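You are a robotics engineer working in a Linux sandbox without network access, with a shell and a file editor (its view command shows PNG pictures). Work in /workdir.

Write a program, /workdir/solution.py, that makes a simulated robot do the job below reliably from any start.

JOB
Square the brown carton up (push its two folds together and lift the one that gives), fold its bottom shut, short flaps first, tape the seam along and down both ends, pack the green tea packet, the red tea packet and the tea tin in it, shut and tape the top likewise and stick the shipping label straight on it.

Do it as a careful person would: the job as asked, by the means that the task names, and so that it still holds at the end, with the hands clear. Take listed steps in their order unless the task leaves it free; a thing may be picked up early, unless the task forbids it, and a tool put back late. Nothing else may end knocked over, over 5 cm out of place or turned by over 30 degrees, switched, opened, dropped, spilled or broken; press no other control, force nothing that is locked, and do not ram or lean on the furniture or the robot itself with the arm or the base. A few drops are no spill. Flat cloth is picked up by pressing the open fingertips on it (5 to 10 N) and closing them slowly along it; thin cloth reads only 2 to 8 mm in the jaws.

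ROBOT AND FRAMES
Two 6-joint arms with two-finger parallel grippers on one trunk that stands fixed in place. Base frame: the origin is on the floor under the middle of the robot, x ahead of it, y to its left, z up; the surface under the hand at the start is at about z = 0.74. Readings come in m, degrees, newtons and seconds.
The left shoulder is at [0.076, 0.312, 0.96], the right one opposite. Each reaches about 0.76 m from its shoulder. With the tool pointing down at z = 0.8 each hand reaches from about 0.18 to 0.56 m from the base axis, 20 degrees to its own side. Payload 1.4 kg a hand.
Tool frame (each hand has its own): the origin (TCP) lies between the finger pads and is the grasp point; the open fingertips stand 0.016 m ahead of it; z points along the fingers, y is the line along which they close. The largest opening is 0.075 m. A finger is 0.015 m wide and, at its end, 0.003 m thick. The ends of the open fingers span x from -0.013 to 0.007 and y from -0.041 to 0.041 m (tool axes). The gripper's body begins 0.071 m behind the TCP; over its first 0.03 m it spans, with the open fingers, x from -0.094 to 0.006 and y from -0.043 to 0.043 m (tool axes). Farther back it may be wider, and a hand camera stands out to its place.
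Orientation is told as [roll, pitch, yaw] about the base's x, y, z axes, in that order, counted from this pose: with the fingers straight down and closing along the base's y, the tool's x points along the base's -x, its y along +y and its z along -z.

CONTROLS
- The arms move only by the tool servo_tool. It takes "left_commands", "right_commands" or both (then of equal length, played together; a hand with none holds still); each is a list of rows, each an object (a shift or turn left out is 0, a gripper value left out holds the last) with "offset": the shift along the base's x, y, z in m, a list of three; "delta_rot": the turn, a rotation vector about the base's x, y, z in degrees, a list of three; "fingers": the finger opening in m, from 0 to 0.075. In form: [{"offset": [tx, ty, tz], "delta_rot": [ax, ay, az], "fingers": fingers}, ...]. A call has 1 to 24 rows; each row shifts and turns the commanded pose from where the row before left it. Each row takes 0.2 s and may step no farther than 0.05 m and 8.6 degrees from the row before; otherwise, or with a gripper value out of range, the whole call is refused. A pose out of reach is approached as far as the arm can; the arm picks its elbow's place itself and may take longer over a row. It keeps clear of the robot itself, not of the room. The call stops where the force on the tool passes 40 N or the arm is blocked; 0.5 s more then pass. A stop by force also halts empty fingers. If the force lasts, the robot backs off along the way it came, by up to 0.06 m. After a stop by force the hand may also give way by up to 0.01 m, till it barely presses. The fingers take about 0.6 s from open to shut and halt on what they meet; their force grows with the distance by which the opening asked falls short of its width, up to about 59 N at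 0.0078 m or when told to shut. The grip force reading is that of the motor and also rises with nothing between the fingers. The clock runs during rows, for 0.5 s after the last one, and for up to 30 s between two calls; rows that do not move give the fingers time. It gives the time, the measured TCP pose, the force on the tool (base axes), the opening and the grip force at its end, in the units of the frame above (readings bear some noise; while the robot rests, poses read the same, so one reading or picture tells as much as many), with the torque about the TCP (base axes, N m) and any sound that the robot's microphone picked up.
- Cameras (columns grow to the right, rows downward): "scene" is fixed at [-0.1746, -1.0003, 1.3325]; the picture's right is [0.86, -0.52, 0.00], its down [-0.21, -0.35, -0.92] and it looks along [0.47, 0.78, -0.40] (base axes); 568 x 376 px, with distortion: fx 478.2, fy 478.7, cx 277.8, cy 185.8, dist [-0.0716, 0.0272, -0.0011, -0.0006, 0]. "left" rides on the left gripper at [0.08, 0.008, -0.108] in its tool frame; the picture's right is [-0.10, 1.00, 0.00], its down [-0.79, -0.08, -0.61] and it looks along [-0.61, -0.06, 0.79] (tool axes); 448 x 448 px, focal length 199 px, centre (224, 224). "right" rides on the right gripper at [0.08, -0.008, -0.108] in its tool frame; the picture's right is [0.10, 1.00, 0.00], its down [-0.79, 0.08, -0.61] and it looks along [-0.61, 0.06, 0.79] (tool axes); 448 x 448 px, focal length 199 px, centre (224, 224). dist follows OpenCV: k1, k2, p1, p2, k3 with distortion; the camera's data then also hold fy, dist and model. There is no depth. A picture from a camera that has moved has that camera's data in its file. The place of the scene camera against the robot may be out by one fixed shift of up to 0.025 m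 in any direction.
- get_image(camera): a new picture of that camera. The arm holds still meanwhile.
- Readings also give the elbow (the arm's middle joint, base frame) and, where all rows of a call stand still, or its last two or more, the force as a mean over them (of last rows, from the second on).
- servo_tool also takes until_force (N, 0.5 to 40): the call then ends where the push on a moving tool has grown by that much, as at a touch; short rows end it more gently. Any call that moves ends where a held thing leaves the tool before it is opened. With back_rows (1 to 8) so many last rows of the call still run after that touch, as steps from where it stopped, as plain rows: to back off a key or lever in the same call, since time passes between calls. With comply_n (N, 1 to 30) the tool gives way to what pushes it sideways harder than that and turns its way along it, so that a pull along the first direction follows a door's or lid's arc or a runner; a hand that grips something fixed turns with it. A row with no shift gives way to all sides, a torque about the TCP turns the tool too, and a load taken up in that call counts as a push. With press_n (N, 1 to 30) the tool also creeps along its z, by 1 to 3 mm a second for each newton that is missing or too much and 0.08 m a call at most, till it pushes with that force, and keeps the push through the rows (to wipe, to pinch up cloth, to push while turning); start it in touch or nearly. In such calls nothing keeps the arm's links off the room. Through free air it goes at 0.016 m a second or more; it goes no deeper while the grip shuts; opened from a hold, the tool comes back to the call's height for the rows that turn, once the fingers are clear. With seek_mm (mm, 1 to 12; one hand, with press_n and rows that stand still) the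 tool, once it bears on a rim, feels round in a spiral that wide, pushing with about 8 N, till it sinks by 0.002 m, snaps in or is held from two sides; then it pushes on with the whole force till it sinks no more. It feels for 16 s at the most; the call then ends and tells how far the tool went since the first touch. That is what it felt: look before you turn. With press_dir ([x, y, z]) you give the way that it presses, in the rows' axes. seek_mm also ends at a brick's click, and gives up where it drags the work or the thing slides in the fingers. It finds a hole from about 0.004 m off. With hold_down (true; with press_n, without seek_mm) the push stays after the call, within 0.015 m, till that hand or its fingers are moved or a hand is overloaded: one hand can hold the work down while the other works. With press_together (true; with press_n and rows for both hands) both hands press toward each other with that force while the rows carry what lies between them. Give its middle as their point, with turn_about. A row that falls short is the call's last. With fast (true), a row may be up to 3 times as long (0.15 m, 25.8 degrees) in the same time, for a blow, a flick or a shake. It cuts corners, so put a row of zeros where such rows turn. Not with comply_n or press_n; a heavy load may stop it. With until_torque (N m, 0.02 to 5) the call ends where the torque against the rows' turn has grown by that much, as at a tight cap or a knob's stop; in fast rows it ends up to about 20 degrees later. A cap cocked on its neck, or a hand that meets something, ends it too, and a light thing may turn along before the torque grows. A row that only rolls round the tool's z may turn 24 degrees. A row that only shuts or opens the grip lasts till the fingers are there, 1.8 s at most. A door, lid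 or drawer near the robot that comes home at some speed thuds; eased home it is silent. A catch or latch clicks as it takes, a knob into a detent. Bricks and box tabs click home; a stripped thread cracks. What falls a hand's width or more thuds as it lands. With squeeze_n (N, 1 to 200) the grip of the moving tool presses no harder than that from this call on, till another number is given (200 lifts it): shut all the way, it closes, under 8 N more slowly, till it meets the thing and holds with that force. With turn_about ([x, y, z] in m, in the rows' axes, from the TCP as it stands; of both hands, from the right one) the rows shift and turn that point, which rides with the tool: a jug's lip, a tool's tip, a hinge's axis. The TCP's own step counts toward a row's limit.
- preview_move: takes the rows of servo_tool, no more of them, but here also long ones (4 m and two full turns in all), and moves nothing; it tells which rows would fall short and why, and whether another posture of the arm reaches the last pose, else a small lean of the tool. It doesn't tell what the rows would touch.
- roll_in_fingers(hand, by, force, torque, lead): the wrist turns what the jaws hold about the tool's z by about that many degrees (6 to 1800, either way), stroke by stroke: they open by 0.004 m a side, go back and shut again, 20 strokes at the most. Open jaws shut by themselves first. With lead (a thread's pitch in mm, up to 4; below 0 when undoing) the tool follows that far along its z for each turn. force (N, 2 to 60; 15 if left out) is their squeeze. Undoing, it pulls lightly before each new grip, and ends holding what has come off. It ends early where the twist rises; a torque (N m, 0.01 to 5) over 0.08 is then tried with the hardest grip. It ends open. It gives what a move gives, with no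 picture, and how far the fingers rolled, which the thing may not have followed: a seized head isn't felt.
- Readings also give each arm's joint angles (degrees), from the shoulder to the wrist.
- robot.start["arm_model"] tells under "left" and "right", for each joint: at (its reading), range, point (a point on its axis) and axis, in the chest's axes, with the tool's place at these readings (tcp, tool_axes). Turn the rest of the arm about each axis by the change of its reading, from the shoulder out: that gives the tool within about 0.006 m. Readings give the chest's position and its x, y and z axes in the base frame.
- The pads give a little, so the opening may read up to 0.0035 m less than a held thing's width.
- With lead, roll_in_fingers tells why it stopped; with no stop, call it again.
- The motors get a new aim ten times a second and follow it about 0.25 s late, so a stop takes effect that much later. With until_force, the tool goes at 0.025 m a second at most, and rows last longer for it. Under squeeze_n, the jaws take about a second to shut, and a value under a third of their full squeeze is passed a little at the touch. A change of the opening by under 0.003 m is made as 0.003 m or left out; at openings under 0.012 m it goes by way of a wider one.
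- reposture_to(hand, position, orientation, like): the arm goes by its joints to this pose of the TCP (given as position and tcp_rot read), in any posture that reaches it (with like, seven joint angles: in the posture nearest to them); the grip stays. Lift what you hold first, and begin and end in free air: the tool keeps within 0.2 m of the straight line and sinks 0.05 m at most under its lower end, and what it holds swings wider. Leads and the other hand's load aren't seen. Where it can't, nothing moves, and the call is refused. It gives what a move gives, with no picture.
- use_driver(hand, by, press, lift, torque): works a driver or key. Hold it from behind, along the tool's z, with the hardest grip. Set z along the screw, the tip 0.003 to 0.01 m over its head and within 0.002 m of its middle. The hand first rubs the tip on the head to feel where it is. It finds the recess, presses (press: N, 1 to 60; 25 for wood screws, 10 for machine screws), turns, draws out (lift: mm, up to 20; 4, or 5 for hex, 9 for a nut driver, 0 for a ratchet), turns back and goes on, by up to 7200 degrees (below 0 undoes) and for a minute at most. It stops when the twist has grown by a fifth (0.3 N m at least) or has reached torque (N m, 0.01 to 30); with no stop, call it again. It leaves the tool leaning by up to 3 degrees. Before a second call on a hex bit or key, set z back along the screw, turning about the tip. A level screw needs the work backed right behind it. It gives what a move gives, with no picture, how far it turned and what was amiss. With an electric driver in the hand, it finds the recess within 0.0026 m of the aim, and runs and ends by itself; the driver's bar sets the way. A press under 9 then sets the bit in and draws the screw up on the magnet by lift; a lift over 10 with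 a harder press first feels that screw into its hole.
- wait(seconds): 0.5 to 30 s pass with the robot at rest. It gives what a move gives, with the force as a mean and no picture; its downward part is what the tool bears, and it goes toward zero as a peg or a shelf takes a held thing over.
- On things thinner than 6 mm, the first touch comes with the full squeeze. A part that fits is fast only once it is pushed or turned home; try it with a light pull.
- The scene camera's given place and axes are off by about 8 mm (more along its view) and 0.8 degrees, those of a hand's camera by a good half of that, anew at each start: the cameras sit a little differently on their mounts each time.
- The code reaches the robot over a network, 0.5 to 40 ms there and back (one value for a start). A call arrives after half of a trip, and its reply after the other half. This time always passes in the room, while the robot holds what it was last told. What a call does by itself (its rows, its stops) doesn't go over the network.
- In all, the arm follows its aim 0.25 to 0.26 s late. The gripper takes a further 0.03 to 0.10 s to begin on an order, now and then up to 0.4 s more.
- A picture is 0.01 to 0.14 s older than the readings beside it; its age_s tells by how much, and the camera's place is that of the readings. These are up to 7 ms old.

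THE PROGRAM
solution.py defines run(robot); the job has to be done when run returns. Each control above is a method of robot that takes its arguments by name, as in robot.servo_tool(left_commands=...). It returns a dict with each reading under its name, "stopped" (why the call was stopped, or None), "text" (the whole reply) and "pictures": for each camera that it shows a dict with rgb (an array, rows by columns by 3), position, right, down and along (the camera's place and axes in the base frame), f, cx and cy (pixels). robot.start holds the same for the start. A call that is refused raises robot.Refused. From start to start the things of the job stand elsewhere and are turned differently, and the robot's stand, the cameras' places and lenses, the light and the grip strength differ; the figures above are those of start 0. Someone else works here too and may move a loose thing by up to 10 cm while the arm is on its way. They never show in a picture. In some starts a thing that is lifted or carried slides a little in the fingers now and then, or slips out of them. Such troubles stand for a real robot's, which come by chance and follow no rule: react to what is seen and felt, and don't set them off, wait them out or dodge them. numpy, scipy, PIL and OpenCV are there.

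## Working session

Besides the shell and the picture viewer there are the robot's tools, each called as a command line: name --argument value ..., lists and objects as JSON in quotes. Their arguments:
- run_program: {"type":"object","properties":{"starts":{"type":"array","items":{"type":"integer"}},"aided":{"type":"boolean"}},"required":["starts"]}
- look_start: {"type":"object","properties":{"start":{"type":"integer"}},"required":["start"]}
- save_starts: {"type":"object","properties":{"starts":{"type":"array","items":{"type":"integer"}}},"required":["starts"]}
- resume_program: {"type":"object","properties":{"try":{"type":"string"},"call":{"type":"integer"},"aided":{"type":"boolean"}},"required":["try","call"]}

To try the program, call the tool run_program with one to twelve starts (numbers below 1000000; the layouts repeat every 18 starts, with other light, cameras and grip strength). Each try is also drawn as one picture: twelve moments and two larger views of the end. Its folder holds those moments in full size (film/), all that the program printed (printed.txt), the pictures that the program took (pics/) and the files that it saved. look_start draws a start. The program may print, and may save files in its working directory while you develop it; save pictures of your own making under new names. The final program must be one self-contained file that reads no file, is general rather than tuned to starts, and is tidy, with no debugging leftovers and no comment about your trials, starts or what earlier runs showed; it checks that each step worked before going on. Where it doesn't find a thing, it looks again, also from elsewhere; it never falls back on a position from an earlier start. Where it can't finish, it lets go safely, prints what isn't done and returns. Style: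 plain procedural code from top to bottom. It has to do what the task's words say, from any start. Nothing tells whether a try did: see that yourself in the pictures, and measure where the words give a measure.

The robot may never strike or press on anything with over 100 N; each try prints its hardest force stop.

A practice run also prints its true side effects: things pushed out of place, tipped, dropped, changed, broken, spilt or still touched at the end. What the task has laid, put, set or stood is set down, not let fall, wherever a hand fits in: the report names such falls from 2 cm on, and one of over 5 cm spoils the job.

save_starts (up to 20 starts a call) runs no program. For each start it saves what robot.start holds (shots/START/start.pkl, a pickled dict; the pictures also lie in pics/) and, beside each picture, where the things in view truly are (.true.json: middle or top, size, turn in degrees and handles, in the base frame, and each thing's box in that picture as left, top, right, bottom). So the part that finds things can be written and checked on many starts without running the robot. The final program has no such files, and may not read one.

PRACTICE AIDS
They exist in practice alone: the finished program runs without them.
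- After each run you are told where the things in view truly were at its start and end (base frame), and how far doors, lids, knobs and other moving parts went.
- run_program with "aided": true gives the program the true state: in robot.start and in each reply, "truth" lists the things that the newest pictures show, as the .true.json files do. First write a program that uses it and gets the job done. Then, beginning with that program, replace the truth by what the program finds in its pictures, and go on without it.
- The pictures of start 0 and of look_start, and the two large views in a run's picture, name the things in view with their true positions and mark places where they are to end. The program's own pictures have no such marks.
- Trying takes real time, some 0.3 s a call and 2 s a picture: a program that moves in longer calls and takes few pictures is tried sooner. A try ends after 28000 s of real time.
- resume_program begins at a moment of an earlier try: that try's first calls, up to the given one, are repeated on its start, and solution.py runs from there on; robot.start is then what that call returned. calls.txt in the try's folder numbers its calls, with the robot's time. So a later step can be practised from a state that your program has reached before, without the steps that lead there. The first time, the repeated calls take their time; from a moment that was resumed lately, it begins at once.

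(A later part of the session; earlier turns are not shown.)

```bash
cd /workdir; ls; ls dev; cat solution.py; cat dev/kin.py
```

```text
dev
pics
runs
shots
solution.py
start0
__pycache__
col.py
dry.py
job.py
kin.py
lg.sh
lib.py
mont.py
nt.sh
ortho.py
s1.py
s2.py
s3.py
s4.py
s5.py
s6.py
import sys; sys.path.insert(0,'/workdir/dev')
from job import *
from col import balls
PARK=dict(left=(np.array([0.25,0.45,1.05]),aim(30,30,0),0.075),right=(np.array([0.22,-0.52,1.05]),aim(30,-50,0),0.075))
def poses(h,n,rng):
    out=[]
    while len(out)<n:
        T=np.array([0.47,-0.22 if h=='right' else rng.uniform(-0.2,0.0),0.76])+rng.uniform(-0.04,0.04,3)
        R=aim(rng.uniform(0,55),rng.uniform(-70,70) if h=='right' else rng.uniform(-100,0),rng.uniform(-100,100))
        d=R@unit([-0.2,0,1]); p=T-d*rng.uniform(0.3,0.45)-R@[0.08,0,-0.108]
        if margin(h,p,R)<8: continue
        B=balls(h,p,R,0.075)[:23]
        if (B[:,2]-B[:,3]).min()<0.9 or (B[:,0]+B[:,3]).max()>0.56 or B[:,0].min()<0.17: continue
        out.append((p,R))
    return out
def run(robot):
    init(robot); rng=np.random.default_rng(1); D=[]
    for h,o in (('right','left'),('left','right')):
        move(**{o:jpath(o,PARK[o])})
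        for k,t in enumerate(poses(h,14,rng)):
            move(**{h:jpath(h,t)},v=0.045)
            if k%3==0: move(**{h:(None,None,0.0 if k%2 else 0.075)})
            P=pic(h); D.append(dict(h=h,pic=P,cmd=G.cmd[h],last={k:v for k,v in G.last.items() if k!='pictures'}))
    move(left=jpath('left',PARK['left']))
    P=pic('scene'); D.append(dict(h='scene',pic=P,last={k:v for k,v in G.last.items() if k!='pictures'}))
    pickle.dump(D,open('cal.pkl','wb'))
import numpy as np
from scipy.spatial.transform import Rotation as Rot
R0=np.diag([-1.,1,-1])
def rot(rpy): return Rot.from_euler('xyz',rpy,degrees=True).as_matrix()@R0
def rpy_of(R): return Rot.from_matrix(R@R0).as_euler('xyz',degrees=True)
def rv(v): return Rot.from_rotvec(np.asarray(v,float),degrees=True).as_matrix()
def unit(v):
    v=np.asarray(v,float); return v/np.linalg.norm(v)
def frame(z,x=None,y=None):
    z=unit(z)
    if x is not None:
        x=np.asarray(x,float); x=unit(x-z*(x@z)); y=np.cross(z,x)
    else:
        y=np.asarray(y,float); y=unit(y-z*(y@z)); x=np.cross(y,z)
    return np.column_stack([x,y,z])
BASE={'left':np.array([0.06,0.3,0.96]),'right':np.array([0.06,-0.3,0.96])}
L1,L2,L3,L4,CR,SH=0.264,0.2523,0.074,0.1663,0.044,0.02
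A2=13.77
LO=np.array([-148,-88,2,-88,2,-118.]); HI=np.array([173,118,175,88,178,118.])
def ik(h,p,R):
    """angles: yaw (ccw), shoulder, elbow, wrist pitch, wrist yaw, roll"""
    W=p-L4*R[:,2]-CR*R[:,0]-BASE[h]
    a=np.arctan2(W[1],W[0]); e=np.array([np.cos(a),np.sin(a),0]); n=np.array([-np.sin(a),np.cos(a),0])
    z=R[:,2]; s=np.arcsin(np.clip(z@n,-1,1))
    th=np.arctan2(z@e,z[2])%(2*np.pi)
    d=np.array([np.sin(th),np.cos(th)])
    P=np.array([W@e-SH,W[2]])-L3*d
    r=np.linalg.norm(P); c=(r*r-L1*L1-L2*L2)/(2*L1*L2)
    if abs(c)>1: return None
    b=np.arccos(c)
    q2=np.arctan2(P[0],P[1])-np.arctan2(L2*np.sin(b),L1+L2*np.cos(b))
    q3=np.degrees(b)+A2
    q4=np.degrees(th)-np.degrees(q2)-q3
    x0=np.cos(th)*e-np.sin(th)*np.array([0,0,1.])
    q6=np.degrees(np.arctan2(np.cross(x0,R[:,0])@z,x0@R[:,0]))
    return np.array([np.degrees(a),np.degrees(q2),q3,q4,90+np.degrees(s),q6])
def margin(h,p,R):
    q=ik(h,np.asarray(p,float),R)
    if q is None: return -99
    lo=LO.copy(); lo[2]=25
    return float(min((q-lo).min(),(HI-q).min()))

def fk(h,q):
    """returns p,R and the 6x6 Jacobian (per radian)"""
    a,q2,q3,q4,q5,q6=np.radians(q)
    e=np.array([np.cos(a),np.sin(a),0]); n=np.array([-np.sin(a),np.cos(a),0]); Z=np.array([0,0,1.])
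    d=lambda t: np.sin(t)*e+np.cos(t)*Z
    th=q2+q3+q4
    P2=BASE[h]+SH*e; P3=P2+L1*d(q2); P4=P3+L2*d(q2+q3-np.radians(A2)); W=P4+L3*d(th)
    s=q5-np.pi/2; z=np.cos(s)*d(th)+np.sin(s)*n; x0=d(th+np.pi/2)
    x=np.cos(q6)*x0+np.sin(q6)*np.cross(z,x0)
    p=W+L4*z+CR*x
    ax=[Z,n,n,n,np.cross(d(th),n),z]; pt=[BASE[h],P2,P3,P4,W,W]
    J=np.array([np.r_[np.cross(u,p-c),u] for u,c in zip(ax,pt)]).T
    return p,np.column_stack([x,np.cross(z,x),z]),J
```

```bash
cd /workdir; cat dev/lib.py; cat dev/job.py; cat dev/col.py
```

```text
import re, numpy as np, cv2, time, json, pickle
from kin import *
np.set_printoptions(precision=4,suppress=True,linewidth=200)
class S: pass
G=S()
def init(robot):
    G.heard=None
    G.robot=robot; G.last=robot.start; G.truth={}; G.log=open('log.txt','w',buffering=1); G.n=0; G.rec=open('rec.jsonl','w',buffering=1); G.notes=open('notes.txt','w',buffering=1)
    take(robot.start)
    G.cmd={h:pose(h) for h in ('left','right')}
    if robot.start.get('t',1)>0:
        import glob
        best=(9,None,None)
        for f in sorted(glob.glob('/workdir/runs/*/rec.jsonl')):
            for l in open(f):
                r=json.loads(l); dt=robot.start["t"]-r.get("t",-9)
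                if -0.9<dt<0.9 and 'cmd' in r:
                    e=np.linalg.norm(np.subtract(r['position'],robot.start[r['h']+'_position']))+0.002*abs(dt)
                    if e<=best[0]: best=(e,f,r)
        if best[0]<0.006:
            for h in best[2]['cmd']: G.cmd[h]=(np.array(best[2]['cmd'][h][0]),np.array(best[2]['cmd'][h][1]))
        note('resumed',best[:2]); assert best[0]<0.006
def log(*a): print(*a,file=G.log)
def take(r):
    if 'left_position' in r: G.last=r
    if r.get('truth'): G.truth={}
    for t in r.get('truth') or []:
        G.truth[t['name'].replace('brown carton ','')+(str(t.get('size',[0])[0]) if 0 else '')]=t
    return r
def pose(h): return np.array(G.last[h+'_position']),rot(G.last[h+'_tcp_rot'])
def force(h): return np.array(G.last[h+'_contact_force'])
def state(h):
    r=G.last
    return f"{h[0]} p={r[h+'_position']} r={r[h+'_tcp_rot']} F={r[h+'_contact_force']} g={r[h+'_finger_gap']}/{r[h+'_gripper_force']}"
def servo(**kw):
    r=take(G.robot.servo_tool(**kw)); G.n+=1
    m=re.search(r'heard: (.*)',r['text'])
    if m: note('  HEARD',m.group(1)[:60],[k for k in r if 'hear' in k or 'sound' in k]); G.heard=m.group(1)
    return r
def rows_for(start,pts,ns):
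    rows=[];p0,R0_=start
    for (p,R,g),n in zip(pts,ns):
        d=(p-p0)/n; w=Rot.from_matrix(R@R0_.T).as_rotvec(degrees=True)/n
        for k in range(n):
            row=dict(offset=d.tolist(),delta_rot=w.tolist())
            if g is not None: row['fingers']=float(g)
            rows.append(row)
        p0,R0_=p,R
    return rows
def move(left=None,right=None,v=0.035,w=8,tag='',**kw):
    """each hand: list of (p,R,g) waypoints (None keeps)"""
    P={h:x if isinstance(x,list) else [x] for h,x in (('left',left),('right',right)) if x is not None}
    m=max(len(x) for x in P.values()); ns=[1]*m
    for h in P:
        cur=G.cmd[h]; out=[]
        for i in range(m):
            x=P[h][min(i,len(P[h])-1)]
            p=cur[0] if x[0] is None else np.array(x[0],float); R=cur[1] if len(x)<2 or x[1] is None else x[1]
            g=x[2] if len(x)>2 else None
            a=np.degrees(Rot.from_matrix(R@cur[1].T).magnitude())
            ns[i]=max(ns[i],int(np.ceil(max(np.linalg.norm(p-cur[0])/v,a/w)-1e-6)))
            if margin(h,p,R)<0: note('  !! out of range',h,p,rpy_of(R),ik(h,p,R)); raise RuntimeError('range')
            out.append((p,R,g)); cur=(p,R)
        P[h]=out
    rows={h:rows_for(G.cmd[h],P[h],ns) for h in P}
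    N=sum(ns)
    for i in range(0,N,24):
        r=servo(**{h+'_commands':rows[h][i:i+24] for h in P},**kw)
        if r['stopped']: break
    for h in P:
        G.cmd[h]=P[h][-1][:2] if not r['stopped'] else pose(h)
    if r['stopped'] and 'held thing' in r['stopped']:
        note('  (stop)',r['stopped'][:80])
        k=i+int(re.search(r'row (\d+)',r['stopped']).group(1)); j=min(int(np.searchsorted(np.cumsum(ns),k)),m-1)
        return move(**{h:P[h][j:] for h in P},v=v,w=w,tag=tag,**kw)
    if r['stopped'] and 'until_force' not in kw: note('  STOP',r['stopped'][:120])
    for h in P:
        G.rec.write(json.dumps(dict(t=r['t'],cmd={k:[x.tolist() for x in G.cmd[k]] for k in G.cmd},n=G.n,h=h,tag=tag,cp=list(G.cmd[h][0]),cr=list(Rot.from_matrix(G.cmd[h][1]).as_rotvec()),stopped=r['stopped'],**{k:r[h+'_'+k] for k in ('position','tcp_rot','contact_force','wrist_torque','joint angles','finger_gap')}))+'\n')
        log(f"[{G.n}] {tag} t={r['t']} cmd={P[h][-1][0]}",state(h),(r['stopped'] or '')[:90],extra(r) if h==list(P)[-1] else '')
    return r
def extra(r):
    return ' | '.join(l[:150] for l in r['text'].split('\n') if not l.startswith(('t:','left_','right_','chest','left joints','right joints','stops so far','stopped in')))+' '+carton()
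def pic(cam):
    r=take(G.robot.get_image(camera=cam)); G.n+=1
    log(f'[{G.n}] pic',cam)
    return r['pictures'][cam]
def carton():
    T=G.truth
    return ' '.join(f"{''.join(w[0] for w in k.split())}={T[k]['now']:.1f}" for k in sorted(T) if 'now' in T[k] and abs(T[k]['now'])>0.7 and k not in ('back wall','right wall'))+' C='+str([T.get('brown carton',{}).get(k) for k in ('centre','yaw','tilt')])

def tip(p,R,g=None): return (np.array(p,float)-R[:,2]*0.016,R,g)
def tippos(h):
    p,R=pose(h); return p+R[:,2]*0.016
def rel(h,d=(0,0,0),g=None): return (G.cmd[h][0]+np.array(d,float),G.cmd[h][1],g)
def touch(h,d,f=6,tag='touch'):
    p0,R=G.cmd[h]; d=np.array(d,float)
    r=move(**{h:(p0+d,R)},until_force=f,v=0.005,tag=tag)
    if r['stopped']:
        u=unit(d); G.cmd[h]=(p0+u*((pose(h)[0]-p0)@u),R)
    return r

def err(h,p,R):
    pm,Rm=pose(h)
    return np.asarray(p)-pm,Rot.from_matrix(R@Rm.T).as_rotvec(degrees=True)
def corr(h,p,R,push=(0,0,0),k=0.9,free=None):
    e,w=err(h,p,R)
    if free is not None: e=e-free*(e@free)
    return (G.cmd[h][0]+k*e+np.asarray(push),rv(k*w)@G.cmd[h][1])
def note(*a): print(f'[{G.n}]',*a,file=G.notes)
def brief(h): return f"{h[0]} tip={tippos(h).round(4)} r={np.round(G.last[h+'_tcp_rot']).astype(int)} F={np.round(force(h)).astype(int)}"
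def both(tag=''): note(tag,brief('left'),brief('right'),carton())
KQ=np.array([300,330,200,20,13,9.])
def loaded(h,p,R,F,at=0.016):
    """command that makes the tip at (p,R) push with F"""
    q=ik(h,p,R); J=fk(h,q)[2]; F=np.asarray(F,float)
    dq=J.T@np.r_[F,np.cross(R[:,2]*at,F)]/KQ
    return fk(h,q+np.degrees(dq))[:2]
def settle(**T):
    move(**{h:corr(h,*t[:2]) for h,t in T.items()})
def look(h,P,d,x=None,dist=0.16):
    """tool pose whose camera sees P in its free view, looking along d"""
    R=frame(d,x=x); return (np.asarray(P,float)-R@np.array([0.045,0,dist-0.108]),R)
TH=22
TG=rv([0,-TH,0])@rot([0,0,180])     # tool axes in gun frame
ROLLER=np.array([0.189,-0.049,0.004])
def gunR(psi,al):
    t=rv([0,0,psi])@[1,0,0]; Z=np.array([0,0,1.]); a=np.radians(al)
    x=-t*np.cos(a)-Z*np.sin(a); y=-t*np.sin(a)+Z*np.cos(a)
    return np.column_stack([x,y,np.cross(x,y)])
def gun(P,psi,al):
    Rg=gunR(psi,al); return (np.array(P,float)-Rg@ROLLER,Rg@TG)
def rollerpos():
    p,R=pose('right'); return p+R@TG.T@ROLLER
def gunstate():
    Rg=pose('right')[1]@TG.T; T=G.truth.get('red tape gun',{})
    return f"roller={rollerpos().round(4)} al={np.degrees(np.arctan2(-Rg[2,0],Rg[2,1])):.1f} lean={np.degrees(np.arcsin(Rg[2,2])):.1f} F={force('right')} T={T.get('centre')},{T.get('tilt')}"

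def jpath(h,*T,start=None):
    """waypoints along straight lines in joint space"""
    q0=ik(h,*(start or G.cmd[h])); out=[]
    for t in T:
        q1=ik(h,np.array(t[0],float),t[1]); n=max(1,int(np.ceil(np.abs(q1-q0).max()/7)))
        out+=[fk(h,q0+(q1-q0)*(k+1)/n)[:2]+((t[2],) if len(t)>2 else ()) for k in range(n)]
        q0=q1
    return out
def loadedat(h,p,R,F,P):
    q=ik(h,p,R); J=fk(h,q)[2]; F=np.asarray(F,float)
    dq=J.T@np.r_[F,np.cross(P-p,F)]/KQ
    return fk(h,q+np.degrees(dq))[:2]
def gunF(P,psi,al,F=(0,0,0),lean=0):
    Rg=rv(lean*(rv([0,0,psi])@[1,0,0]))@gunR(psi,al); P=np.array(P,float)
    return loadedat('right',P-Rg@ROLLER,Rg@TG,F,P)
X,Y,Z=np.eye(3)
def body_points(th):
    """carton frame (a=left, n=front->back, up); origin at the front wall's inner face centre"""
    t=np.radians(th); d=0.15*np.array([-np.cos(t),np.sin(t),0]); A=np.array([.105,0,0]); B=-A; U=np.array([0,0,1.])
    mids=dict(front=0*A,right=B+d/2,back=d,left=A+d/2); out={}
    nrm=dict(front=-Y,back=Y,right=np.array([-np.sin(t),-np.cos(t),0]),left=np.array([np.sin(t),np.cos(t),0]))
    for k,m in mids.items():
        out[(k+' wall' if k!='front' else 'brown carton','centre')]=m+0.0017*nrm[k]
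        hz=0.0505 if k in('front','back') else 0.047
        out[(k+' top flap','pivot')]=m+0.0017*nrm[k]+hz*U; out[(k+' bottom flap','pivot')]=m+0.0017*nrm[k]-hz*U
    out[('right wall','pivot')]=B; out[('back wall','pivot')]=B+d; out[('left wall','pivot')]=A+d
    return out
def true_box():
    """centre, axes (a,n,up), wall angle"""
    T=G.truth
    th=T['left wall']['now'] if 'left wall' in T else T['right wall']['now'] if 'right wall' in T else 180-T['back wall']['now']
    M=body_points(th); ks=[k for k in M if k[0] in T]
    P=np.array([M[k] for k in ks]); Q=np.array([T[k[0]][k[1]] for k in ks])
    R=Rot.align_vectors(Q-Q.mean(0),P-P.mean(0))[0].as_matrix(); o=Q.mean(0)-R@P.mean(0)
    return o+R@(M[('back wall','centre')]-[0,0.0017,0])/2,R,th
def boxnote(tag=''):
    try:
        c,R,th=true_box(); note(tag,'box',c.round(3),'yaw %.0f'%np.degrees(np.arctan2(-R[0,0],R[1,0])),'up',R[:,2].round(2) if abs(R[2,2])<0.9995 else '',' '.join(f"{''.join(w[0] for w in k.split())}={t['now']:.0f}" for k,t in sorted(G.truth.items()) if 'flap' in k and abs(t['now'])>0.7),'th',th)
    except Exception as e: note(tag,'box?',e)
def hands(tag=''): note(tag,brief('left'),brief('right'))
def pause(s): take(G.robot.wait(seconds=s)); G.n+=1
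def push(h,P,R,F,g=None):
    p,Rc=loaded(h,np.array(P,float)-0.016*R[:,2],R,F); return (p,Rc,g)
from lib import *
def flat():
    pic('scene'); c,R,th=true_box(); return c,R[:,0]
def drag(target):
    c,a=flat(); yaw=np.degrees(np.arctan2(a[1],a[0]))-90
    R=rot([0,-12,yaw]); R1=rot([0,-12,0])
    move(right=jpath('right',tip([*c[:2],0.80],R,0.075)))
    t=tip([*c[:2],0.77],R); move(right=t); settle(right=t)
    touch('right',[0,0,-0.03]); move(right=rel('right',[0,0,-0.002]))
    move(right=(G.cmd['right'][0]+[*(target-c[:2]),0],rv([0,0,-yaw])@G.cmd['right'][1]),v=0.015)
    move(right=rel('right',[0,0,0.06],0.0)); boxnote('dragged')
def open_up():
    for hr in (0.002,0.004,0.001):
        c,a=flat(); c[2]=0.742; A=c+0.18*a; C=c-0.18*a
        RL=rot([-35,-8,15]); RR=rot([0,-8,-15])
        move(left=jpath('left',tip(A+0.011*a+0.07*Z,RL,0.0)))
        move(right=tip(C-0.015*a+0.06*Z,RR,0.0))
        tl=tip(A+0.011*a+0.018*Z,RL);tr=tip(C-0.015*a+0.018*Z,RR)
        move(left=tl,right=tr); settle(left=tl,right=tr)
        touch('left',[0,0,-0.03]);touch('right',[0,0,-0.03])
        pl=pose('left')[0];pr=pose('right')[0]+[0,0,hr]; hands('touch')
        move(left=loaded('left',pl,RL,[0,0,-10]),right=(pr+[0,0,0.001],RR))
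        for k in range(6):
            pr[1]=pose('right')[0][1]+0.01
            move(right=corr('right',pr,RR))
            if force('right')[1]<-4.5: break
        hands('pinch')
        z0=pr[2]; dz=G.cmd['right'][0][2]-pr[2]
        for F in (5,10,15,20,25,30):
            pr[1]=pose('right')[0][1]; pr[2]=z0+0.0004*F
            p,R=loaded('right',pr,RR,[0,F,0])
            if F>5: dz+=0.7*(zz-pose('right')[0][2])
            zz=pr[2]
            r=move(left=loaded('left',pl,RL,[0,-F*0.7,-10]),right=(p+[0,0,dz],R))
            if F>10: both(F)
            if r['stopped'] or true_box()[2]>4: break
        if true_box()[2]>4: break
        move(left=(pose('left')[0]+[0,0.0,0.002],RL),right=(pose('right')[0]+[0,-0.005,-0.005],RR))
        move(left=rel('left',[0,0.01,0.0]),right=rel('right',[0,-0.015,0.0]))
        move(left=rel('left',[0,0,0.06]),right=rel('right',[0,0,0.06]))
    t0=tippos('right'); th0=np.radians(5.7)
    B=t0+0.15*np.array([0,np.cos(th0),-np.sin(th0)])
    def arc(a,F,R,r):
        t=np.radians(a); return push('right',B+r*np.array([0,-np.cos(t),np.sin(t)]),R,[0,F,0])
    for a,F in ((10,20),(15,14),(22,10),(30,8),(45,6),(60,4),(75,3),(90,3),(96,3)):
        move(left=loaded('left',pl,RL,[0,-F*0.7,-10]),right=arc(a,F,rot([a*0.33,-8,-15]),0.15-a*0.0002),v=0.02); boxnote(a)
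    move(right=[arc(a,0,rot([30,-8,-15]),0.132) for a in (85,70,55,40)],v=0.015); boxnote('back')
    move(right=rel('right',[0,-0.02,0.04]))
    return pl,RL
def crease(pl,RL):
    move(right=rel('right',[0,-0.07,0.03],0.06))
    move(left=(pl+0.003*Z,RL)); pl=pl-0.06*Y
    move(left=(pl+0.004*Z,RL),v=0.01); settle(left=(pl+0.003*Z,RL)); move(left=rel('left',[0,0,-0.006]))
    pic('scene'); c,Rb,th=true_box(); a=Rb[:,0]; boxnote('shifted'); hands()
    w=lambda t:-a*np.cos(np.radians(t))+Z*np.sin(np.radians(t))
    B=c-0.075*w(th)-0.105*a
    def low(t,out=0):
        R=rot([40,-15,-10]); n=-a*np.sin(np.radians(t))-Z*np.cos(np.radians(t))
        return B+0.117*w(t)+(0.0033+out)*n+0.03*R[:,1],R
    def top(t):
        R=rot([np.interp(t,[95,125],[40,5]),-15,-10])
        return B+0.15*w(t)+0.046*a+0.0033*Z-0.03*R[:,1],R
    p,R=low(th,0.012)
    move(right=[tip(p-0.05*R[:,2],R),tip(p,R)]); settle(right=tip(p,R))
    move(right=[push('right',*low(t),2.5*a) for t in (55,70,85)]+[push('right',*top(92),2.5*a-8*Z)],v=0.015); boxnote(92); hands()
    move(left=[(pl+0.01*Z+0.008*Y,RL),(pl+[0,0.01,0.18],RL),(pl+[0,0.06,0.22],RL)]); boxnote('left off')
    for t in (100,110,120,130,135):
        move(right=push('right',*top(t),np.interp(t,[90,110],[2.5,1])*a-8*Z),v=0.015); boxnote(t); hands()
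    pause(30); pause(30); boxnote('held')
    p,R=top(135)
    move(right=[push('right',top(t)[0],R,-3*Z) for t in (125,115,105,95)],v=0.01); boxnote('up')
    move(right=rel('right',[0,0,0.04],0.0)); boxnote('free')
    for k in range(2): pause(8); boxnote('free')
def clamp(h,a,phi,beta=55):
    s=1 if h=='left' else -1; b=np.radians(beta)
    return rv(phi*a)@frame(-s*np.cos(b)*a+np.sin(b)*np.cross(a,Z),x=-Z)
def tumble(ext,off,target,psi=88,F=5,skew=0.0,ph=(35,80),box=None):
    """ext: (near,far,down,up) extents about the centre; off: pinch point (forward,up) from the centre"""
    if box is None:
        pic('scene'); c,Rb,th=true_box(); a=Rb[:,0]*np.sign(Rb[1,0]); a[2]=0; a=unit(a)
    else: c,a=box
    f=np.cross(a,Z)
    P=c+off[0]*f+off[1]*Z; S=dict(left=1,right=-1)
    def both_at(P,a,phi,gap,F,turn=0):
        sk=rv(turn*a)@Z*skew
        return {h:push(h,P+S[h]*((0.108+gap)*a-sk),clamp(h,a,phi),-S[h]*F*a,0.0) for h in S}
    p0,p1=ph
    T=both_at(P+0.1*Z,a,p0+10,0.05,0)
    move(left=jpath('left',T['left']),right=jpath('right',T['right']))
    T=both_at(P,a,p0,0.02,0); move(**T); settle(**T); hands('beside')
    E={h:G.cmd[h][0]-T[h][0] for h in S}
    def go(W,**kw): move(**{h:[(w[h][0]+E[h],)+w[h][1:] for w in W] for h in S},**kw)
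    go([both_at(P,a,p0,0.0,F)],v=0.008); hands('pinched'); boxnote()
    a1=rv([0,0,psi])@X; f1=np.cross(a1,Z)
    corners=np.array([[x-off[0],z-off[1]] for x in (-ext[0],ext[1]) for z in (-ext[2],ext[3])])
    def turned(d,v):
        d=np.radians(d); return np.array([v[0]*np.cos(d)+v[1]*np.sin(d),-v[0]*np.sin(d)+v[1]*np.cos(d)])
    height=lambda d:0.74-min(turned(d,k)[1] for k in corners)
    Q=np.array([*target,0])+turned(90,off)[0]*f1; top=max(height(d) for d in range(91))+0.015
    W=[]
    for k in np.linspace(0,1,7)[1:]:
        p=P+(Q-P)*k; p[2]=P[2]+(top-P[2])*k
        W.append(both_at(p,unit(a+(a1-a)*k),p0+(p1-p0)*k,0,F,90*k))
    go(W,v=0.012,w=4); hands('turned'); boxnote(); pic('scene')
    Q=Q+height(90)*Z
    go([both_at(Q,a1,p1,0,F,90)],v=0.006); hands('down'); boxnote(); pic('scene')
    go([both_at(Q,a1,p1,0.025,0,90)],v=0.008); boxnote('let go')
    go([both_at(Q+0.08*Z,a1,p1-25,0.06,0,90)]); pic('scene'); boxnote()
SIDE=dict(left=1,right=-1)
def standing():
    pic('scene'); c,Rb,th=true_box(); a=Rb[:,0]*np.sign(Rb[1,0]); a[2]=0; a=unit(a)
    return c,a,np.cross(a,Z)
def poke(h,a,gam,fwd=0,roll=0):
    s=SIDE[h]; g=np.radians(gam)
    return rv(-fwd*a)@frame(-s*a*np.sin(g)-Z*np.cos(g),x=s*a)@rv([0,0,-s*roll])
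def fold_short(hold=20,end=140):
    c,a,f=standing()
    def at(t,r,out=0,gam=32,F=0):
        t=np.radians(t); T={}
        for h,s in SIDE.items():
            w=Z*np.cos(t)-s*a*np.sin(t); n=s*a*np.cos(t)+Z*np.sin(t)
            T[h]=push(h,c+0.047*Z+s*0.105*a+r*w+(0.004+out)*n,poke(h,a,gam,20,10),-F*n,0.0)
        return T
    T=at(0,0.075,0.05); move(**{h:jpath(h,T[h]) for h in T})
    T=at(0,0.055,0.015); move(**T); settle(**T); hands('beside')
    E={h:G.cmd[h][0]-T[h][0] for h in T}
    def go(W,**kw): move(**{h:[(w[h][0]+E[h],)+w[h][1:] for w in W] for h in SIDE},**kw)
    for t in (0,30,60,90,115,end):
        go([at(t,np.interp(t,[0,90,140],[0.055,0.05,0.045]),F=2)],v=0.012); boxnote(t); hands()
    pic('scene'); pause(hold)
    go([at(t,0.045) for t in (115,90,70)]+[at(60,0.05,0.02),at(0,0.11,0.02)],v=0.012); pic('scene'); boxnote('free'); pause(3); boxnote()
def fold_long(hold=10):
    c,a,f=standing(); D=dict(left=-f,right=f); R={h:poke(h,a,50,25,30) for h in SIDE}
    def pt(h,t,r,out=0):
        t=np.radians(t); w=Z*np.cos(t)-D[h]*np.sin(t); n=D[h]*np.cos(t)+Z*np.sin(t)
        return c+0.0505*Z+0.075*D[h]+r*w+(0.005+out)*n+0.003*SIDE[h]*a,n
    def at(t,r,out=0,F=0): return {h:push(h,pt(h,t,r,out)[0],R[h],-F*pt(h,t,r,out)[1],0.0) for h in SIDE}
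    T=at(0,0.11,0.03); move(**{h:jpath(h,T[h]) for h in T})
    T=at(0,0.06,0.015); move(**T); settle(**T); hands('beside')
    E={h:G.cmd[h][0]-T[h][0] for h in T}
    def go(W,**kw): move(**{h:[(w[h][0]+E[h],)+w[h][1:] for w in W] for h in SIDE},**kw)
    for t in (0,12,24,36,48,60,72,84,91):
        r=np.interp(t,[0,50,90],[0.06,0.06,0.052])
        go([at(t,r,F=np.interp(t,[0,45],[1.5,6]))],v=0.012); boxnote(t)
        e={h:pt(h,t,r)[0]-tippos(h) for h in SIDE}; note((e['left']*1000).round(),(e['right']*1000).round(),force('left'),force('right'))
        for h in SIDE: E[h]=E[h]+0.6*e[h]
    pic('scene'); pause(hold)
    go([at(t,0.055,F=2) for t in (70,50,30)]+[at(20,0.055,0.02),at(0,0.11,0.03)],v=0.012); pic('scene'); boxnote('free'); pause(3); boxnote()
def fetch_gun():
    ux=rv([0,0,11])@X; H=np.array([0.409,-0.537,0.772])+0.045*ux; R=rv([0,0,28])@TG
    move(right=jpath('right',(np.array([0.40,-0.45,1.0]),rot([0,-10,-30]),0.075),(H+[0,0,0.13],R,0.075)))
    move(right=(H,R)); settle(right=(H,R))
    move(right=(None,None,0.0)); move(right=(None,None,0.0))
    move(right=rel('right',[0,0,0.15]),v=0.02); note(gunstate(),G.last['right_finger_gap'])
def hold_flaps(c,a,s=0.065,F=14):
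    R=rv([0,0,12])@poke('left',a,45); P=c+s*a+0.054*Z
    move(left=jpath('left',tip(P+0.08*Z,R,0.075))); t=tip(P+0.04*Z,R); move(left=t); settle(left=t)
    E=G.cmd['left'][0]-t[0]
    W=[push('left',P+z*Z,R,-f*Z) for z,f in ((0.02,4),(0.0,8),(0,F))]
    move(left=[(w[0]+E,w[1]) for w in W],v=0.01); hands('held'); boxnote()
GW=4.5
def gun_to(P,psi,al,F=(0,0,0)):
    """command with the gun's weight allowed for"""
    Rg=gunR(psi,al); P=np.array(P,float); p=P-Rg@ROLLER; R=Rg@TG
    q=ik('right',p,R); J=fk('right',q)[2]; F=np.asarray(F,float); W=GW*Z
    dq=J.T@np.r_[F+W,np.cross(P-p,F)+np.cross(Rg@[0.048,0.015,0],W)]/KQ+G.dq
    return fk('right',q+np.degrees(dq))[:2]
G.dq=np.zeros(6)
def gun_settle(P,psi,al):
    move(right=gun_to(P,psi,al))
    G.dq=G.dq+0.9*np.radians(ik('right',*gun(P,psi,al))-ik('right',*pose('right')))
    move(right=gun_to(P,psi,al)); note('settled',np.degrees(G.dq).round(1),gunstate())
def shift(target,psi,F=4,phi=45,dz=0.02):
    c,a,f=standing(); P=c+dz*Z; a1=rv([0,0,psi])@X; Q=np.array([*target,P[2]])
    def at(P,a,gap,F): return {h:push(h,P+s*(0.108+gap)*a,clamp(h,a,phi),-s*F*a,0.0) for h,s in SIDE.items()}
    T=at(P+0.1*Z,a,0.05,0); move(**{h:jpath(h,T[h]) for h in T})
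    T=at(P,a,0.02,0); move(**T); settle(**T); E={h:G.cmd[h][0]-T[h][0] for h in T}
    def go(W,**kw): move(**{h:[(w[h][0]+E[h],)+w[h][1:] for w in W] for h in SIDE},**kw)
    go([at(P,a,0,F)],v=0.008)
    go([at(P+(Q-P)*k+0.004*Z,unit(a+(a1-a)*k),0,F) for k in (0.25,0.5,0.75,1)]+[at(Q,a1,0,F)],v=0.01,w=3)
    go([at(Q,a1,0.025,0)],v=0.008); go([at(Q+0.1*Z,a1,0.06,0)]); boxnote('shifted')
def stroke1(c,a,al0=100):
    f=np.cross(a,Z); psi=np.degrees(np.arctan2(a[1],a[0]))
    P=c-0.2*a+0.12*Z
    move(right=jpath("right",gun_to(P,psi,60))); move(right=gun_path(P-0.07*Z,psi,80)); gun_settle(c-0.15*a,psi,al0)
    P=c-0.12*a
    for F in (2,5,8,11):
        move(right=gun_to(P,psi,al0,F*a),v=0.006); note(F,gunstate())
        if G.heard: break
    for z,F,al in ((0.02,7,al0),(0.04,5,al0),(0.054,2,al0-5)):
        move(right=gun_to(P+z*Z,psi,al,F*a),v=0.006); note(z,gunstate())
    pic('scene')
    for s,z,F,al in ((-0.118,0.064,0,95),(-0.105,0.064,3,85),(-0.08,0.064,7,75),(-0.05,0.064,7,75),(-0.02,0.064,7,75)):
        move(right=gun_to(c+s*a+z*Z,psi,al,-F*Z),v=0.008); note(s,gunstate())
    boxnote(); pic('scene'); pic('left')
def gun_path(P,psi,al,n=6):
    p0,R0_=G.cmd['right']; p1,R1=gun_to(P,psi,al); o=TG.T@ROLLER
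    w=Rot.from_matrix(R1@R0_.T).as_rotvec(degrees=True); W=[]
    for k in np.linspace(0,1,n+1)[1:]:
        R=rv(k*w)@R0_; W.append(((p0+R0_@o)*(1-k)+(p1+R1@o)*k-R@o,R))
    return W
def shift2(target,psi,beta,F=4,phi=45,dz=0.02):
    c,a,f=standing(); P=c+dz*Z; a1=rv([0,0,psi])@X; Q=np.array([*target,P[2]])
    def at(P,a,gap,F): return {h:push(h,P+s*(0.108+gap)*a,clamp(h,a,phi,beta[h]),-s*F*a,0.0) for h,s in SIDE.items()}
    T=at(P+0.1*Z,a,0.05,0); move(**{h:jpath(h,T[h]) for h in T})
    T=at(P,a,0.02,0); move(**T); settle(**T); E={h:G.cmd[h][0]-T[h][0] for h in T}
    def go(W,**kw): move(**{h:[(w[h][0]+E[h],)+w[h][1:] for w in W] for h in SIDE},**kw)
    go([at(P,a,0,F)],v=0.008)
    go([at(P+(Q-P)*k+0.004*Z,unit(a+(a1-a)*k),0,F) for k in (0.25,0.5,0.75,1)]+[at(Q,a1,0,F)],v=0.01,w=3)
    go([at(Q,a1,0.025,0)],v=0.008); go([at(Q+0.1*Z,a1,0.06,0)]); boxnote('shifted')
def aim(tilt,head,roll):
    z=np.sin(np.radians(tilt))*(rv([0,0,head])@X)-np.cos(np.radians(tilt))*Z
    return frame(z,x=-Z)@rv([0,0,roll])
def hold_flaps2(c,a,s=0.065,F=14):
    R=poke('left',a,45); P=c+s*a+0.054*Z
    move(left=jpath('left',tip(P+0.08*Z,R,0.075))); t=tip(P+0.04*Z,R); move(left=t); settle(left=t)
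    E=G.cmd['left'][0]-t[0]
    W=[push('left',P+z*Z,R,-f*Z) for z,f in ((0.02,4),(0.0,8),(0,F))]
    move(left=[(w[0]+E,w[1]) for w in W],v=0.01); hands('held'); boxnote()
def gun_back():
    ux=rv([0,0,11])@X; H=np.array([0.409,-0.537,0.772])+0.045*ux; R=rv([0,0,22])@TG
    move(right=jpath('right',(H+[0,0,0.25],R)),v=0.03,w=6); move(right=(H+[0,0,0.04],R)); note(gunstate())
    move(right=(H+[0,0,0.005],R),v=0.006); note(gunstate()); move(right=(None,None,0.06)); move(right=rel('right',[0,0,0.12])); pic('scene'); note(gunstate(),G.truth.get('red tape gun',{}).get('yaw'))
from lib import *
def seg(a,b,r,n): return [[*(np.array(a,float)+(np.array(b,float)-a)*k),r] for k in np.linspace(0,1,n)]
def handballs(g):
    y=g/2
    B=[]
    for s in (-1,1):
        B+=[[-0.003,s*(y+0.002),0.010,0.006],[-0.008,s*(y+0.004),-0.005,0.011],[-0.017,s*(y+0.007),-0.025,0.018],[-0.014,s*(y+0.009),-0.052,0.018],[-0.045,s*(y+0.009),-0.052,0.019]]
        B+=[[x,s*0.025,-0.09,0.022] for x in (-0.075,-0.044,-0.013)]
    B+=seg([-0.044,0,-0.12],[-0.044,0,-0.19],0.037,3)+seg([0.02,0,-0.115],[0.085,0,-0.113],0.016,4)
    return np.array(B)
def balls(h,p,R,g=0.0):
    q=ik(h,p,R)
    a,q2,q3,q4=np.radians(q[:4]); e=np.array([np.cos(a),np.sin(a),0])
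    d=lambda t: np.sin(t)*e+np.cos(t)*Z
    P2=BASE[h]+SH*e; P3=P2+L1*d(q2); P4=P3+L2*d(q2+q3-np.radians(A2)); W=P4+L3*d(q2+q3+q4)
    H=handballs(g); H[:,:3]=p+H[:,:3]@R.T
    return np.vstack([H,seg(P2,P3,0.045,5),seg(P3,P4,0.042,6),seg(P4,W,0.04,3)])
GUN=np.array(seg([-0.06,0,0],[0.05,0,0],0.02,6)+[[0.118+0.03*np.cos(t),0.024+0.03*np.sin(t),0.005,0.033] for t in np.arange(6)*np.pi/3]+[[0.2355,-0.034,z,0.014] for z in (-0.015,0.0,0.02)]+seg([0.07,-0.02,-0.02],[0.22,-0.03,-0.02],0.016,5))
GUN[:,:3]-=np.array([0.2355,-0.034,0.004])
def gunballs(P,psi,al):
    B=GUN.copy(); B[:,:3]=P+B[:,:3]@gunR(psi,al).T; return B
def gap(A,B): return (np.linalg.norm(A[:,None,:3]-B[None,:,:3],axis=2)-A[:,None,3]-B[None,:,3]).min()
def boxgap(A,c,a,half):
    f=np.cross(a,Z); L=np.abs((A[:,:3]-c)@np.column_stack([a,f,Z]))-half
    return (np.linalg.norm(np.maximum(L,0),axis=1)+np.minimum(L.max(1),0)-A[:,3])
```

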